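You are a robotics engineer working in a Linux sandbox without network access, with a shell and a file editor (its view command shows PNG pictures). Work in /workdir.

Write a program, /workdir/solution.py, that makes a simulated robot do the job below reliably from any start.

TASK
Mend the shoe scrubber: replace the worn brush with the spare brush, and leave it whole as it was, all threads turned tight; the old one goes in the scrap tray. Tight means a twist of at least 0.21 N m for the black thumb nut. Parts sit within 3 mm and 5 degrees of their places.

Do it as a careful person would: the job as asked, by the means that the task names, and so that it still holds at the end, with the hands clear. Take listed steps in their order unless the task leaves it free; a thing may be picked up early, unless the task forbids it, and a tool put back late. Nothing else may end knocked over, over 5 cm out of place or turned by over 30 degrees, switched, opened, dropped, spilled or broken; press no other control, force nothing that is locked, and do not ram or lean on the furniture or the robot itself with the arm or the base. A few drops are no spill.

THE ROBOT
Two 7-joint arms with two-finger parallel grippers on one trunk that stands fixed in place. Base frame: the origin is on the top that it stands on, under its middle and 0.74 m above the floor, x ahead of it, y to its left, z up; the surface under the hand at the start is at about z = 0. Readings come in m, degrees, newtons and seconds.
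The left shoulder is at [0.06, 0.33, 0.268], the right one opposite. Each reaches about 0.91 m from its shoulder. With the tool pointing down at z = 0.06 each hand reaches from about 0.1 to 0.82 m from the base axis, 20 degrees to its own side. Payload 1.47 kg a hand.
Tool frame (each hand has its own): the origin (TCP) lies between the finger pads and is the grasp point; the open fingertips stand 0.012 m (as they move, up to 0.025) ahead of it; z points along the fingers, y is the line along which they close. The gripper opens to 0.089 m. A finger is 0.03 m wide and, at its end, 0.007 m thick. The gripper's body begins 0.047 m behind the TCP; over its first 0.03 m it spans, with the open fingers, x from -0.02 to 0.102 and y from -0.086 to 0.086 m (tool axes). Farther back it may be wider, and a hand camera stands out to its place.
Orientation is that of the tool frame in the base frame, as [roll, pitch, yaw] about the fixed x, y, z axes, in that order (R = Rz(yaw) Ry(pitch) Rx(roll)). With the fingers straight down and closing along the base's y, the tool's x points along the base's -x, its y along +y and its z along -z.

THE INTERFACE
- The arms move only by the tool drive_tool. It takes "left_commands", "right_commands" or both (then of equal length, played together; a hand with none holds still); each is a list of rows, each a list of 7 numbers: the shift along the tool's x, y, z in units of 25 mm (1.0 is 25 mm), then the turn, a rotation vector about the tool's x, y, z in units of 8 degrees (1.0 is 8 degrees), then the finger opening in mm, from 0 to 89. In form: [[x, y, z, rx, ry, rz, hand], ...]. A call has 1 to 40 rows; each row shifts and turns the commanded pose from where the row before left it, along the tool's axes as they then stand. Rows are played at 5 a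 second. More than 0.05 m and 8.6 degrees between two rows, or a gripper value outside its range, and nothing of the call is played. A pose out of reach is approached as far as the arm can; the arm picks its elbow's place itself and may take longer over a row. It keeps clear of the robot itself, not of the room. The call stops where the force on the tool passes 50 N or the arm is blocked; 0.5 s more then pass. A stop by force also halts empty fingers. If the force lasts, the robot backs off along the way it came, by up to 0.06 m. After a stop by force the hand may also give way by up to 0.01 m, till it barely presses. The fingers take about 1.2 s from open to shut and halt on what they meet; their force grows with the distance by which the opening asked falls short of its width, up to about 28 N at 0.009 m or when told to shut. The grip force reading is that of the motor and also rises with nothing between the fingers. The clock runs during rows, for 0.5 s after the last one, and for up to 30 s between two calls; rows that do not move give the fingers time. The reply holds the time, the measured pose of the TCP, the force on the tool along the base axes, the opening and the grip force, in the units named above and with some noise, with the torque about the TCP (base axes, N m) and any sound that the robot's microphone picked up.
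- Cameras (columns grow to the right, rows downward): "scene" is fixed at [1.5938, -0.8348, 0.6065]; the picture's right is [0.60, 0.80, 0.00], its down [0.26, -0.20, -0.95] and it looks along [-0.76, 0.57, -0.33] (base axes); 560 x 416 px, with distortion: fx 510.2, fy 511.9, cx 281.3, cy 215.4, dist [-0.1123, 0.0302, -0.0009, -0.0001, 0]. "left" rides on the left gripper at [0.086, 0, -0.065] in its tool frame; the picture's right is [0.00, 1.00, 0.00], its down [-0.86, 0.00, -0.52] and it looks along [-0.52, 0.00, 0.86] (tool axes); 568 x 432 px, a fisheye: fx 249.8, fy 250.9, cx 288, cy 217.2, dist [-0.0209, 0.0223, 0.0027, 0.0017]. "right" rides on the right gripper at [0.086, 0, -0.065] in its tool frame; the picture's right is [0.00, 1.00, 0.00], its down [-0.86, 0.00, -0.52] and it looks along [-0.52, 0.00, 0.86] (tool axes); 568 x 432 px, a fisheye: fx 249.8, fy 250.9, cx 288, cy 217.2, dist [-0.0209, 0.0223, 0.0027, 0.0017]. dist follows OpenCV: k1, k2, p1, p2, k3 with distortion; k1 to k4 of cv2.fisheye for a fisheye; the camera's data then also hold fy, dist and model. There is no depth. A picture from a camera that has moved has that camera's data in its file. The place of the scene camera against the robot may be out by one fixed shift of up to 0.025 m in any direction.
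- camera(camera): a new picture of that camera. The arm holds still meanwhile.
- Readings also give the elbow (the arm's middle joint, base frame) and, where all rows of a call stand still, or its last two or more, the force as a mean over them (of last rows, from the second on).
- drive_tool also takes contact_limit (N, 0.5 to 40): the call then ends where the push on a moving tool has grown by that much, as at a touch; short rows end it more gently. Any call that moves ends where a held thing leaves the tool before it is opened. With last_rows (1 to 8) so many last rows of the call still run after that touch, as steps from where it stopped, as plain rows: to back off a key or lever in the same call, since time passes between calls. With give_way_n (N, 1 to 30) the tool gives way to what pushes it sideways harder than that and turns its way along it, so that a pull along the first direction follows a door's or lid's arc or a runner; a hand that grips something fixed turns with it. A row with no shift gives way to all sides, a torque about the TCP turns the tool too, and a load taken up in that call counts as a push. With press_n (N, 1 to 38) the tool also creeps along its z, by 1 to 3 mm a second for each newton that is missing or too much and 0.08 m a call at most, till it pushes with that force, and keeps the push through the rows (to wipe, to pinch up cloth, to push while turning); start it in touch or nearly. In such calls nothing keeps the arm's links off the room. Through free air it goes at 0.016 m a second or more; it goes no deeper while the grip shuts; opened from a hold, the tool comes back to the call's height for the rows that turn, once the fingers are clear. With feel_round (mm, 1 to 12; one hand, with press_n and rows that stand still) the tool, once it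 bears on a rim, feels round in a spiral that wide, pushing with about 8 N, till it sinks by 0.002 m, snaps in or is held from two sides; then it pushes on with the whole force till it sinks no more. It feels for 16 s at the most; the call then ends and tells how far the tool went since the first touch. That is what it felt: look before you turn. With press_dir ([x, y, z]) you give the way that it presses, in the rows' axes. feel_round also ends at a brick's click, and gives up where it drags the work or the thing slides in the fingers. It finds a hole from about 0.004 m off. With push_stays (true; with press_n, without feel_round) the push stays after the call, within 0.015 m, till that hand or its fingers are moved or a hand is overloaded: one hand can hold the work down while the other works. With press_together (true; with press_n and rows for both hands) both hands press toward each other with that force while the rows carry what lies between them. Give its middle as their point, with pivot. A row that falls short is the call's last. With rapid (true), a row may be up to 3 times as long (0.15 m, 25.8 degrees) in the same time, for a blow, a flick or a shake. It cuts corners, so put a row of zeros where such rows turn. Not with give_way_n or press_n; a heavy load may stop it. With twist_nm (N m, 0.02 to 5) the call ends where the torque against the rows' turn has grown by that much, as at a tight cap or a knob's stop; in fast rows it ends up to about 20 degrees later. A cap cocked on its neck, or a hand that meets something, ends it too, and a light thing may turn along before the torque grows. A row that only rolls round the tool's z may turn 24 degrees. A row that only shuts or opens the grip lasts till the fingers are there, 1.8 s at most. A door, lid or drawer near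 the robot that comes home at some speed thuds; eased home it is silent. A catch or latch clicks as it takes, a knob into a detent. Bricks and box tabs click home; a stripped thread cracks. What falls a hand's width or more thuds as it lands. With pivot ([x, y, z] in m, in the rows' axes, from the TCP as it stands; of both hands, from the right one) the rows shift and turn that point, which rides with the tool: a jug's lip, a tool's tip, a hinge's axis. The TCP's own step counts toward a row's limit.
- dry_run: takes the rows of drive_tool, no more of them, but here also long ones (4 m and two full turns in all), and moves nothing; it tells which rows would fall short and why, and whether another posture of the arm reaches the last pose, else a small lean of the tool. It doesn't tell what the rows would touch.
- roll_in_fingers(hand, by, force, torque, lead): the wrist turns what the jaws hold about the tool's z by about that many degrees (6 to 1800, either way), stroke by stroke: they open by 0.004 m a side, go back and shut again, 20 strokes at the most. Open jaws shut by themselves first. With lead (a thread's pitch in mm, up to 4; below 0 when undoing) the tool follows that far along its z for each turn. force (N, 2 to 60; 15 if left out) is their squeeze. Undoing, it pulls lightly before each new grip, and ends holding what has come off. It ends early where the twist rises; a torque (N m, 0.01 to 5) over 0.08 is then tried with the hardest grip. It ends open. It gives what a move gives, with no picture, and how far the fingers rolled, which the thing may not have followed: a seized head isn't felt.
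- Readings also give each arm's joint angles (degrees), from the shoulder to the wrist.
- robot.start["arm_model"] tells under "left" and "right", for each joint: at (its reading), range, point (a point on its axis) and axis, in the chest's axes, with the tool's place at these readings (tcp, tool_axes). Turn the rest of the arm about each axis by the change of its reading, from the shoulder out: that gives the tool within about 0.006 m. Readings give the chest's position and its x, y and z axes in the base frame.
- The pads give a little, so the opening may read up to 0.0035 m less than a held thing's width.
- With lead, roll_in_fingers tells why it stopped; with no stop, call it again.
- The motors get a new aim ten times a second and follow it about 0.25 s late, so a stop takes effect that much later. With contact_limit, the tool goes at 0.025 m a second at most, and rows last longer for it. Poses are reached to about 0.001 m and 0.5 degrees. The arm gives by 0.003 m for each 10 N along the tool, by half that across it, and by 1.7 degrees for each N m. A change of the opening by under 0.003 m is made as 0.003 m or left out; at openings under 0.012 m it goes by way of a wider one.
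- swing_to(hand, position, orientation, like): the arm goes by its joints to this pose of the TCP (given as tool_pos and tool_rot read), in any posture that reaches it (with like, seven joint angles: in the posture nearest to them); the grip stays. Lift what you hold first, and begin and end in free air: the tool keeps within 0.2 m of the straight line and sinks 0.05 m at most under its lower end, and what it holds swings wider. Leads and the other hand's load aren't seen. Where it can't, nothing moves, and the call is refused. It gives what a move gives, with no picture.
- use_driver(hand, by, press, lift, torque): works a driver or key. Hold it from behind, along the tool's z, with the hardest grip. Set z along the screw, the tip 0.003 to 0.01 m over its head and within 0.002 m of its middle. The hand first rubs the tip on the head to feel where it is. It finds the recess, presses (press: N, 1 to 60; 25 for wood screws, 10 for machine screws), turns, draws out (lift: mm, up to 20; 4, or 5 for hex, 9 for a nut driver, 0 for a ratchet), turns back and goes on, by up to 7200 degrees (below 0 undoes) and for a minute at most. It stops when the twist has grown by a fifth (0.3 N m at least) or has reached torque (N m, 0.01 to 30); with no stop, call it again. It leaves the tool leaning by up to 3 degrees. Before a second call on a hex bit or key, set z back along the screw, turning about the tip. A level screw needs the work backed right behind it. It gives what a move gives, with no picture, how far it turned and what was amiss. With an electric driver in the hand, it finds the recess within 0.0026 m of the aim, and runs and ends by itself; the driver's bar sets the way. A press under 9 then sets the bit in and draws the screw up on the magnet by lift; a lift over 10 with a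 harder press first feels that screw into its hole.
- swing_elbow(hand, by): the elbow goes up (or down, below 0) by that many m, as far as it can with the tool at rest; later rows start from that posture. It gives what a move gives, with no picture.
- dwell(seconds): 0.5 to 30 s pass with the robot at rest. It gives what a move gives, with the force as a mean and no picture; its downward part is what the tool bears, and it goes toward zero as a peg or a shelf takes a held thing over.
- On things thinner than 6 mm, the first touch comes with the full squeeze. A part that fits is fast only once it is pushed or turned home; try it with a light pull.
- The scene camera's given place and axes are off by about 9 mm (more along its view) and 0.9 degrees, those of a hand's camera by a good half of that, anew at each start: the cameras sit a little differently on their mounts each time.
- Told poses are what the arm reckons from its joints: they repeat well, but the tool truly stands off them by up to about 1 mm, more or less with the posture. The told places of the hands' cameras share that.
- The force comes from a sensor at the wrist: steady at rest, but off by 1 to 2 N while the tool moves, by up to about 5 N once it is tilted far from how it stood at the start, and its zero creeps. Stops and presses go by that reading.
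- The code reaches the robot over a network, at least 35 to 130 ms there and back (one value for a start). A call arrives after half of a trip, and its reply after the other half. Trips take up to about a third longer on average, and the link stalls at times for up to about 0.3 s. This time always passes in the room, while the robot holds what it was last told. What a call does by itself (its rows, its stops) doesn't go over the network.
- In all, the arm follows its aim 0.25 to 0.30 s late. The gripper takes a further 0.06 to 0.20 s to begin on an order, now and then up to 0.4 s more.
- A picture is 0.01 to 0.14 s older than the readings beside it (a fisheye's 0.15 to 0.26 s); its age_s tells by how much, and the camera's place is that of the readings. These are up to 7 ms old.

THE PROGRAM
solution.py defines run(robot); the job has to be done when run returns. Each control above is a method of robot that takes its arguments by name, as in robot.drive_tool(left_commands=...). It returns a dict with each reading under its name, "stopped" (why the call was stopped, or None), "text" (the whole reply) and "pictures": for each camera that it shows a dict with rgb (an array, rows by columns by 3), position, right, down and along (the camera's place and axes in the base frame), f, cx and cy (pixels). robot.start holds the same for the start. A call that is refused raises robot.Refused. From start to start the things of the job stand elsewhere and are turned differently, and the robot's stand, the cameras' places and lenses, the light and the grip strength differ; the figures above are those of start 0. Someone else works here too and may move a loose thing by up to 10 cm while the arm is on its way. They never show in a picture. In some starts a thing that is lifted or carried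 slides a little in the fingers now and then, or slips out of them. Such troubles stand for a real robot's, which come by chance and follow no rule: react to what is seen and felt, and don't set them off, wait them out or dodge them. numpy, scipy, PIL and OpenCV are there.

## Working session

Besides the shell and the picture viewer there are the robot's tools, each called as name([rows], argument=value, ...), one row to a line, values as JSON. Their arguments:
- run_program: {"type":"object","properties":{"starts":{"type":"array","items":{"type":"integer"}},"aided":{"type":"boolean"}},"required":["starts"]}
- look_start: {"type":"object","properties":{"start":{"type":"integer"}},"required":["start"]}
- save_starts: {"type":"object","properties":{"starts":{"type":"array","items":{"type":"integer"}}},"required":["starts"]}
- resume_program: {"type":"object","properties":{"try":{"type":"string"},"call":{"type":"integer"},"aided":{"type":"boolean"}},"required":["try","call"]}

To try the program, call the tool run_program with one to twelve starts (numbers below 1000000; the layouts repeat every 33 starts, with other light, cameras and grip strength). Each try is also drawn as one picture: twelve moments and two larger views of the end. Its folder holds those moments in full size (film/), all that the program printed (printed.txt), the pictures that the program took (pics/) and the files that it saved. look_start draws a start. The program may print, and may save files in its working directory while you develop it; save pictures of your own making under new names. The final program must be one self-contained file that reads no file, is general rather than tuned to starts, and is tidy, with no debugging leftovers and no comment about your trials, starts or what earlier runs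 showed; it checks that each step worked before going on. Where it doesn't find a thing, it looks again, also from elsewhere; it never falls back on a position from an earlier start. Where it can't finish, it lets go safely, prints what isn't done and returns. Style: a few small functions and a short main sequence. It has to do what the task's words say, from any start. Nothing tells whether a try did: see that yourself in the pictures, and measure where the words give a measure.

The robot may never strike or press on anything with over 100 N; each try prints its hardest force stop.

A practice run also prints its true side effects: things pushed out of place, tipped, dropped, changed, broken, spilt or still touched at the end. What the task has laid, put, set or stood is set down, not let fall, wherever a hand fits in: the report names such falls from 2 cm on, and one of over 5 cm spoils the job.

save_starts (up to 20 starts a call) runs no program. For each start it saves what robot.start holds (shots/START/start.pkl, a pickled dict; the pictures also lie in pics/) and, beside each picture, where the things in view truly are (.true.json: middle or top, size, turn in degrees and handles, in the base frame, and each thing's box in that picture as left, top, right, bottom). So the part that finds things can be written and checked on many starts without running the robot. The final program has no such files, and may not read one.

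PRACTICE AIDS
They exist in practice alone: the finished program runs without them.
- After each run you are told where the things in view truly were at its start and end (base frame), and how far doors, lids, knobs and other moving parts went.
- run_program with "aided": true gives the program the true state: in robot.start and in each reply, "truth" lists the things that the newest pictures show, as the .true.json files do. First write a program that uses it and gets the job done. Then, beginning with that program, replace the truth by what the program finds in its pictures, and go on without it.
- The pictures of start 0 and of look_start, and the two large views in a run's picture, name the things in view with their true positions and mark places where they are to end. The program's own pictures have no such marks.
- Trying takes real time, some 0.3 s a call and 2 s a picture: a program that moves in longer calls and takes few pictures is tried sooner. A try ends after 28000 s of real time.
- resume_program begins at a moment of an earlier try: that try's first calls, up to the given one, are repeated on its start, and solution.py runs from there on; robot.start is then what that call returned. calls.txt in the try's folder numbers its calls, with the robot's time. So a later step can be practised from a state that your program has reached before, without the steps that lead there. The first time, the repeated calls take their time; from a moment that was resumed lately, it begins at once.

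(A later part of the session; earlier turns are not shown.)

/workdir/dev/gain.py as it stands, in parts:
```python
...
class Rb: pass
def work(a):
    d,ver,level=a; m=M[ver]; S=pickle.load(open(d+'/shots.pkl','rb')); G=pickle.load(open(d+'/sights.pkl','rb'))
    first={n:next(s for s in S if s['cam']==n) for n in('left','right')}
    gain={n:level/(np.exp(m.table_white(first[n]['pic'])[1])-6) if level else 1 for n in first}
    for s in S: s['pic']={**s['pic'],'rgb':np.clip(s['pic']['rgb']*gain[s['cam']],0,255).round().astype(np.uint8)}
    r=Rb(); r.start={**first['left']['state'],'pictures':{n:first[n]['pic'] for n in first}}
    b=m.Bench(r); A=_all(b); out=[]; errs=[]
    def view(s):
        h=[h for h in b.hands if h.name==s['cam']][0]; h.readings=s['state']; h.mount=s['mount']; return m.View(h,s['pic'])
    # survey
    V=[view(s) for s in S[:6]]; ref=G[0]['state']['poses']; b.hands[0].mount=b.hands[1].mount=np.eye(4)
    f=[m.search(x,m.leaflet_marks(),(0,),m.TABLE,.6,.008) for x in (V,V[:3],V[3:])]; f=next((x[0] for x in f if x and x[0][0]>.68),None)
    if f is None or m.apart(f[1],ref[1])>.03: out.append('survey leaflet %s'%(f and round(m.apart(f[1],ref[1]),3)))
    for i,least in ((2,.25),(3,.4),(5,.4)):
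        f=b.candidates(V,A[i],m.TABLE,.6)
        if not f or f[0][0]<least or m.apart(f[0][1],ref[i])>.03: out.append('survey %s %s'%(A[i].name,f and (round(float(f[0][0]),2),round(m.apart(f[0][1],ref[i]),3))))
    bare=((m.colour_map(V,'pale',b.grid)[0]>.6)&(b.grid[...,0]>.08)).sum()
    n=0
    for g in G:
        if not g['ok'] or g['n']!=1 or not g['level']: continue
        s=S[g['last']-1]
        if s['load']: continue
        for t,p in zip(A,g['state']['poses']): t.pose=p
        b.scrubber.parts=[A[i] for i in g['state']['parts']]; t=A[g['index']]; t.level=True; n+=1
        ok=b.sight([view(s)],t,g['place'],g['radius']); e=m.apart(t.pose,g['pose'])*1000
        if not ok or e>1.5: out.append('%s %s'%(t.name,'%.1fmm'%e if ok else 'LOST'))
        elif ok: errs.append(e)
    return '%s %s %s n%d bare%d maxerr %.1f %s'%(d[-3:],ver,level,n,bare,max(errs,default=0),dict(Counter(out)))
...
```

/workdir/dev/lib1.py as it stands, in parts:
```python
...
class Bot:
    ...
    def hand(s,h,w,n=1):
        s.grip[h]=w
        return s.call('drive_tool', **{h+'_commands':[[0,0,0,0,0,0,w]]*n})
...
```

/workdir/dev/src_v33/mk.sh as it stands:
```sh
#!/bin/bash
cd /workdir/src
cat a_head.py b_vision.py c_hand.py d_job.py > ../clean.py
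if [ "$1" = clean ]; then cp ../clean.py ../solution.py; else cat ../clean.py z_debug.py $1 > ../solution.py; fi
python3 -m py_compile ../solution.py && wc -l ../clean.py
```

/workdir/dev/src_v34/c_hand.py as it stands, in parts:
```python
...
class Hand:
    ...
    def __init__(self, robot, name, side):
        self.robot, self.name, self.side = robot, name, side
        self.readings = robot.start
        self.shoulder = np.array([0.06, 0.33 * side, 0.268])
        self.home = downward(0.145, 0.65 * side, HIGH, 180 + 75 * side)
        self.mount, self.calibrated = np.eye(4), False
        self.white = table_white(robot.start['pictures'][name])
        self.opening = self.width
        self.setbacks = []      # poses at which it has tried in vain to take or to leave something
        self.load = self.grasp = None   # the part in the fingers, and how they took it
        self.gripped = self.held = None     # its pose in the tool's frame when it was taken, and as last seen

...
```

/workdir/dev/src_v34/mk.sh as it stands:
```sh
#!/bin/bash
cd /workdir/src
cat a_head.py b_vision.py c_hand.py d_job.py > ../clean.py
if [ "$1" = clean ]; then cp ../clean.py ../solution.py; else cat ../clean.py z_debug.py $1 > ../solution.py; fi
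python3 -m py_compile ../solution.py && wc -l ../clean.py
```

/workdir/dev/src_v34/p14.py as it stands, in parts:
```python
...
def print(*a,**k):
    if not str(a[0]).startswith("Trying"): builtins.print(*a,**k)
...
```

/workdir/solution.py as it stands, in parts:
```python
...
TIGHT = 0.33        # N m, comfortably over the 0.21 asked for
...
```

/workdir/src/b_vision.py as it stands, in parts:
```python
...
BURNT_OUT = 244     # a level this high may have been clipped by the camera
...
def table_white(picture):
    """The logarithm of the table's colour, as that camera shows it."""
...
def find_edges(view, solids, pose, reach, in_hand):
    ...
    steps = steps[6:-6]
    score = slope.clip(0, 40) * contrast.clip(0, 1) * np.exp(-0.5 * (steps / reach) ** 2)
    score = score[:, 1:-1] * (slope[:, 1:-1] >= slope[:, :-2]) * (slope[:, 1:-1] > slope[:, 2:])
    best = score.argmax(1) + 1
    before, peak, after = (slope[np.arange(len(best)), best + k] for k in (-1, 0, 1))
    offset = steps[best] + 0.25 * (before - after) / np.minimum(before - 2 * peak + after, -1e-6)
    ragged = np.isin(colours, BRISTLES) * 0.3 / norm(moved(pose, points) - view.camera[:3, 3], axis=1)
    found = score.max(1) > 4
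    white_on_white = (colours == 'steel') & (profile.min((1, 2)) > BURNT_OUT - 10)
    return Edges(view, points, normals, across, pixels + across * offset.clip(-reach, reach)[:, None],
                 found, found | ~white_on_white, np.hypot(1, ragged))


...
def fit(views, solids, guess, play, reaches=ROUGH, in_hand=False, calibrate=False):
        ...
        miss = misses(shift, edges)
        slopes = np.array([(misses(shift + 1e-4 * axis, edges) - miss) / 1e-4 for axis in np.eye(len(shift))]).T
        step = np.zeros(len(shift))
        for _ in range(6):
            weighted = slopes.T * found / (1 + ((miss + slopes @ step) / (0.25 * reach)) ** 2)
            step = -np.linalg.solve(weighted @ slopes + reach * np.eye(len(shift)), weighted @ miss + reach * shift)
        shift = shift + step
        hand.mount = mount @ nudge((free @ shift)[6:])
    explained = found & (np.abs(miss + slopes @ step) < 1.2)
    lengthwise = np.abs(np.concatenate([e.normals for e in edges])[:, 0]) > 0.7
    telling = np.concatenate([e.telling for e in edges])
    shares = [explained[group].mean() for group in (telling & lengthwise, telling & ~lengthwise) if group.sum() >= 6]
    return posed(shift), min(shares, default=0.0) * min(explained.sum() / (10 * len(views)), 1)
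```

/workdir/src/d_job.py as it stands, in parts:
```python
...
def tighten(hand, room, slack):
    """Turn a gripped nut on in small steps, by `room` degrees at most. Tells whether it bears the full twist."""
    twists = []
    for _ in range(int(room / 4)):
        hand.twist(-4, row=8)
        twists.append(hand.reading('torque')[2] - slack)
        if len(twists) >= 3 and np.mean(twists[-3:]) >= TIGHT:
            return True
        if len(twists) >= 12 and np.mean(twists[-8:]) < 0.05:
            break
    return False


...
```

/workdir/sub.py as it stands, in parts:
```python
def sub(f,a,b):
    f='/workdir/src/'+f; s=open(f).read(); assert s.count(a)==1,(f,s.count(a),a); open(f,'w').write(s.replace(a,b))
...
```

View /workdir/v/a.png

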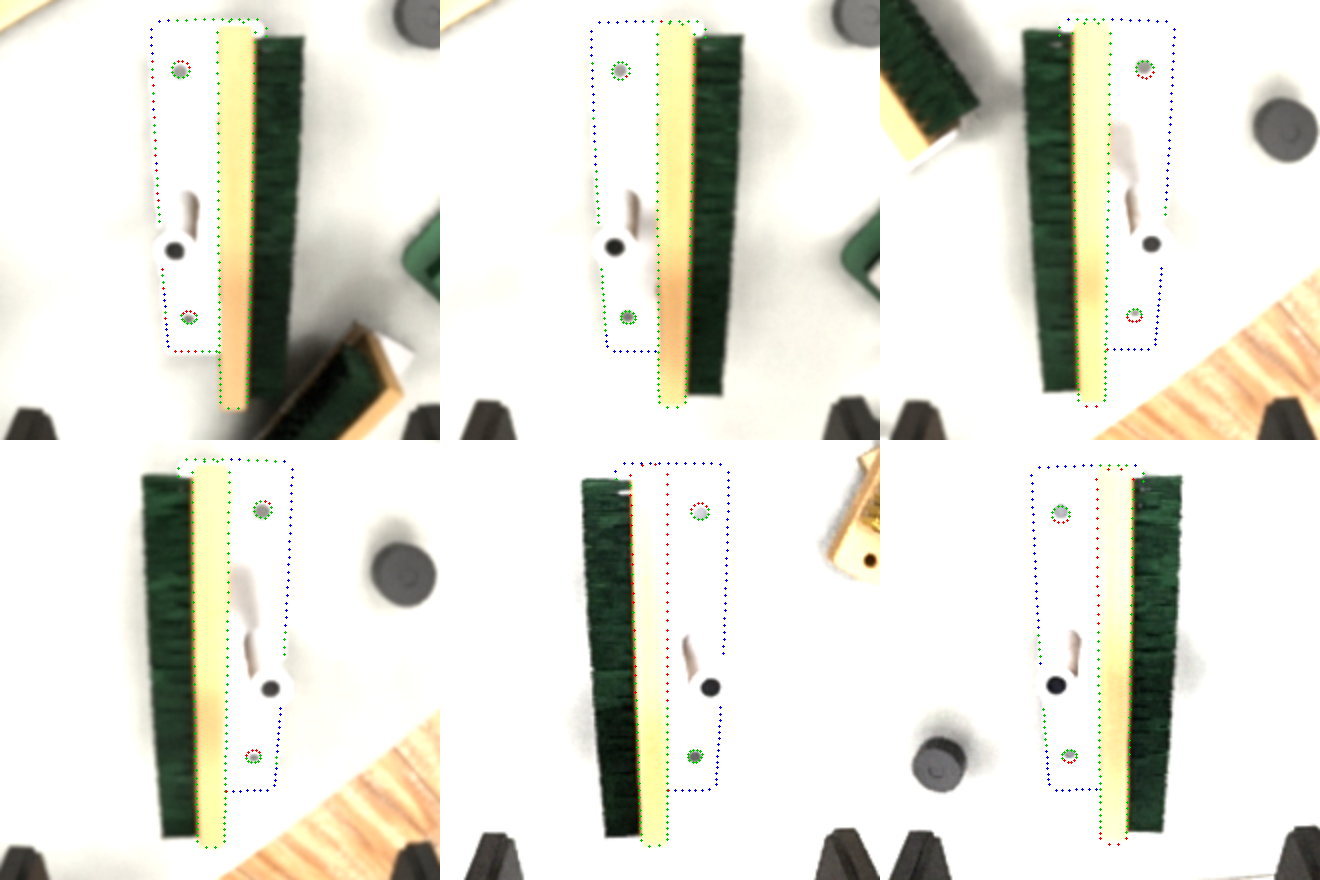

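```bash
cd /workdir/src; PYTHONPATH=.. python3 - <<'EOF'
from sub import *
B='b_vision.py'; C='c_hand.py'
sub(C,"""        self.white = table_white(robot.start['pictures'][name])
""","""        self.white = table_white(robot.start['pictures'][name])
        self.dazzled = self.white.max() > np.log(BURNT_OUT + 6)     # its camera shows edges shifted by the glare
""")
sub(B,"explained = found & (np.abs(miss + slopes @ step) < 1.2)","explained = found & (np.abs(miss + slopes @ step) < (2 if hand.dazzled else 1.2))")
sub(B,"""    white_on_white = (colours == 'steel') & (profile.min((1, 2)) > BURNT_OUT - 10)
""","""    white_on_white = np.isin(colours, ('steel', 'wood')) & (profile.min((1, 2)) > BURNT_OUT - 10) & view.hand.dazzled
""")
EOF
./mk.sh clean; cd ..; sed -i "s/    for i,least in ((2,.25),(3,.4),(5,.4)):/    A[2].pose=ref[2]\n    for i,least in ((2,.25),(3,.4),(5,.4)):/" dev/gain.py
time OMP_NUM_THREADS=1 OPENBLAS_NUM_THREADS=1 timeout 500 python3 dev/gain.py '033_*' "[('new',0),('new',248),('new',262),('new',280),('new',320)]" | sed 's/np.float64//g'; python3 dev/ox.py | cut -c1-70
```

```text
1367 ../clean.py
418 new 0 n17 bare6953 maxerr 0.0 {}
418 new 248 n17 bare6957 maxerr 0.6 {}
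418 new 262 n17 bare6929 maxerr 0.5 {}
418 new 280 n17 bare6984 maxerr 0.9 {}
418 new 320 n17 bare7057 maxerr 1.4 {'side brush LOST': 2}
421 new 0 n15 bare7293 maxerr 0.0 {}
421 new 248 n15 bare7296 maxerr 0.2 {'scrap tray 1.9mm': 1}
421 new 262 n15 bare7263 maxerr 0.2 {'scrap tray 1.9mm': 1}
421 new 280 n15 bare7279 maxerr 0.2 {'scrap tray 1.8mm': 1}
421 new 320 n15 bare7370 maxerr 0.4 {'scrap tray 1.9mm': 1}
422 new 0 n15 bare7139 maxerr 0.1 {}
422 new 248 n15 bare7148 maxerr 0.6 {}
422 new 262 n15 bare7109 maxerr 0.7 {}
422 new 280 n15 bare6965 maxerr 0.8 {}
422 new 320 n15 bare7091 maxerr 1.0 {}
424 new 0 n15 bare7462 maxerr 0.0 {'scrap tray 1.6mm': 1}
424 new 248 n15 bare7444 maxerr 0.2 {}
424 new 262 n15 bare7475 maxerr 0.3 {}
424 new 280 n15 bare7529 maxerr 0.6 {}
424 new 320 n15 bare7653 maxerr 0.9 {'survey scrubber (0.25, (0.005))': 1}
428 new 0 n15 bare7383 maxerr 0.1 {}
428 new 248 n15 bare7369 maxerr 0.4 {}
428 new 262 n15 bare7298 maxerr 0.5 {}
428 new 280 n15 bare7227 maxerr 0.6 {}
428 new 320 n15 bare7379 maxerr 0.8 {}
429 new 0 n18 bare6661 maxerr 0.0 {'survey leaflet None': 1}
429 new 248 n18 bare6640 maxerr 0.6 {'survey leaflet None': 1}
429 new 262 n18 bare6609 maxerr 0.8 {'survey leaflet None': 1}
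429 new 280 n18 bare6630 maxerr 1.1 {'survey leaflet None': 1}
429 new 320 n18 bare6719 maxerr 0.8 {'survey leaflet None': 1, 'side brush LOST': 1, 'side brush 2.3mm': 1}
431 new 0 n16 bare7266 maxerr 0.3 {}
431 new 248 n16 bare7322 maxerr 0.8 {}
431 new 262 n16 bare7313 maxerr 0.8 {}
431 new 280 n16 bare7356 maxerr 0.9 {}
431 new 320 n16 bare7418 maxerr 1.0 {'side brush LOST': 1}
437 new 0 n17 bare6718 maxerr 0.0 {}
437 new 248 n17 bare6703 maxerr 0.3 {}
437 new 262 n17 bare6667 maxerr 0.4 {}
437 new 280 n17 bare6709 maxerr 0.4 {}
437 new 320 n17 bare6801 maxerr 1.1 {}
439 new 0 n15 bare7185 maxerr 0.0 {}
439 new 248 n15 bare7179 maxerr 0.1 {'scrap tray 2.5mm': 1}
439 new 262 n15 bare7092 maxerr 0.4 {'scrap tray 2.5mm': 1}
439 new 280 n15 bare6929 maxerr 1.0 {'scrap tray 2.6mm': 1}
439 new 320 n15 bare7114 maxerr 1.3 {'scrap tray 3.4mm': 1}
441 new 0 n15 bare7526 maxerr 0.0 {}
441 new 248 n15 bare7528 maxerr 1.5 {}
441 new 262 n15 bare7545 maxerr 0.5 {'scrap tray 2.1mm': 1}
441 new 280 n15 bare7587 maxerr 1.0 {'scrap tray 1.9mm': 1}
441 new 320 n15 bare7674 maxerr 1.3 {'survey scrubber (0.24, (0.008))': 1, 'survey scrap tray (0.39, (0.007))': 1, 'side brush LOST': 1, 'scrap tray 2.0mm': 1}
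white [254.99997 254.99997 254.99997] cal 0.8358008075370121 (-0.5 0.3
[227] cands [(0.95, '(569.6 -348.6 0.0|0.0 0.0 45.0)'), (0.51, '(604.6
   (569.9 -350.3 0.0|0.0 0.0 45.2) 1.00 res 1.00 {('any', 'end'): '16/
   (569.7 -350.0 0.5|0.3 0.0 45.2) 1.00 res 1.00 {('any', 'end'): '16/
[231, 235, 237] cands [(0.86, '(569.6 -353.6 0.0|0.0 0.0 45.0)'), (0.4
   (570.9 -350.1 0.0|0.0 0.0 45.1) 0.98 res 0.94 {('any', 'end'): '42/
   (570.9 -350.1 0.5|-0.2 -0.0 45.1) 0.98 res 0.95 {('any', 'end'): '4
[240, 242, 244] cands [(0.71, '(569.6 -348.6 0.0|0.0 0.0 45.0)'), (0.4
   (570.2 -350.6 0.0|0.0 0.0 45.0) 0.92 res 0.74 {('any', 'end'): '37/
   (570.3 -350.6 -0.7|0.0 -0.0 45.0) 0.92 res 0.73 {('any', 'end'): '3
real	2m11.718s
user	4m14.952s
sys	0m2.560s
```

```bash
cd /workdir/src; PYTHONPATH=.. python3 - <<'EOF'
from sub import *
sub('d_job.py',"""        if len(twists) >= 3 and np.mean(twists[-3:]) >= TIGHT:
            return True
""","""        if len(twists) >= 3 and np.mean(twists[-3:]) >= TIGHT:
            print(f'A thumb nut is tight at {np.mean(twists[-3:]):.2f} N m.')
            return True
""")
EOF
./mk.sh clean; awk 'length>120' ../solution.py; cd ..; cp -r src dev/src_v35; python3 - <<'EOF'
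import cv2,numpy as np
ims=[cv2.putText(cv2.imread(f'runs/034_start{s}/film.png')[600:],str(s),(5,25),0,0.9,(0,255,255),2) for s in (500,504,510)]
cv2.imwrite('v/a.png',np.vstack(ims))
EOF
ls runs/034_start504/pics | grep png | tr '\n' ' '
```

```text
1368 ../clean.py
000_left.png 000_right.png 000_scene.png 008_left.png 011_left.png 013_left.png 017_right.png 019_right.png 021_right.png 024_right.png 026_right.png 028_right.png 034_left.png 036_left.png 038_left.png 041_left.png 044_left.png 098_left.png 106_left.png 111_right.png 115_right.png 163_right.png 171_right.png 175_left.png 178_left.png 189_left.png 196_left.png 201_right.png 204_right.png 214_right.png 222_right.png 226_right.png 229_right.png 239_right.png 242_right.png 249_right.png 252_right.png 260_right.png 261_right.png 265_left.png 267_left.png 269_left.png 274_left.png 281_left.png 283_left.png 285_left.png 295_left.png 298_left.png 308_left.png 310_left.png 312_left.png 314_left.png 324_right.png 327_right.png 337_right.png 339_right.png 341_right.png 343_right.png 352_left.png 356_left.png 363_left.png 365_left.png 367_left.png 421_right.png 424_right.png 432_right.png 434_right.png 436_right.png 438_right.png 
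```

View /workdir/v/a.png

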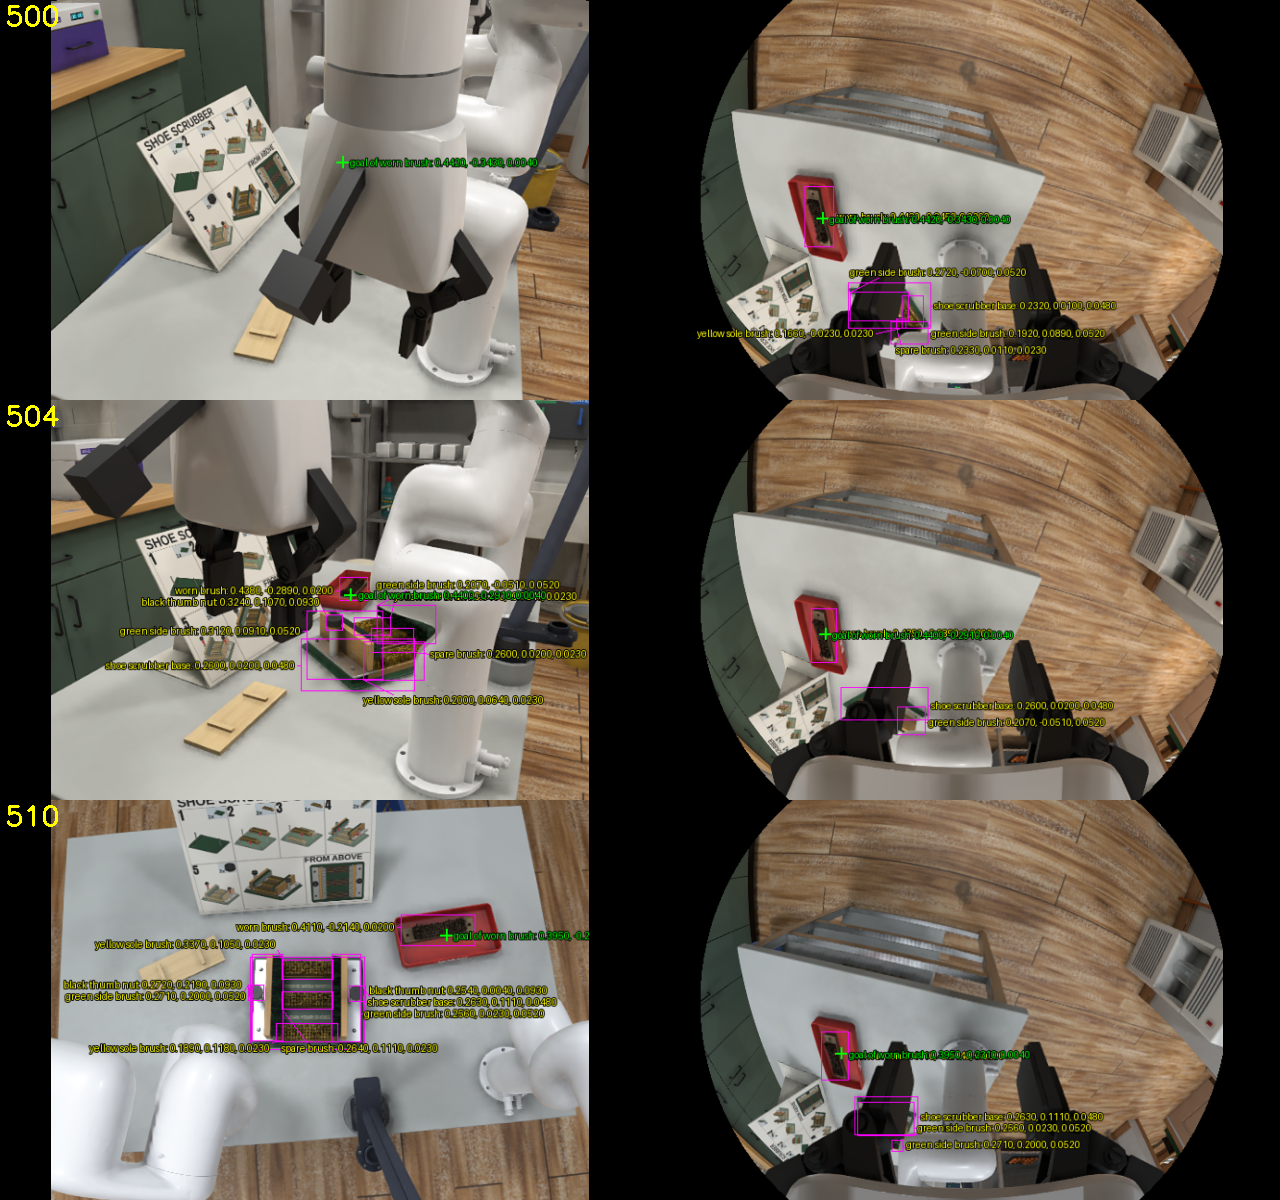

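```bash
cd /workdir; ls runs/034_start500/pics | grep png | tail -8 | tr '\n' ' '; python3 - <<'EOF'
import cv2,numpy as np,glob
fs=[f'runs/034_start504/pics/{k}_right.png' for k in (239,242,249,252,260,261)]+sorted(glob.glob('runs/034_start500/pics/*.png'))[-2:]+[sorted(glob.glob('runs/034_start500/film/*'))[-2]]
print(fs[-3:])
ims=[cv2.putText(cv2.resize(cv2.imread(f),(568,432)),f[14:],(5,20),0,0.6,(0,255,255),2) for f in fs]
cv2.imwrite('v/a.png',np.vstack([np.hstack(ims[i:i+3]) for i in (0,3,6)]))
EOF
```

```text
368_right.png 371_right.png 429_left.png 432_left.png 439_left.png 441_left.png 443_left.png 445_left.png ['runs/034_start500/pics/443_left.png', 'runs/034_start500/pics/445_left.png', 'runs/034_start500/film/10_824s.png']
```

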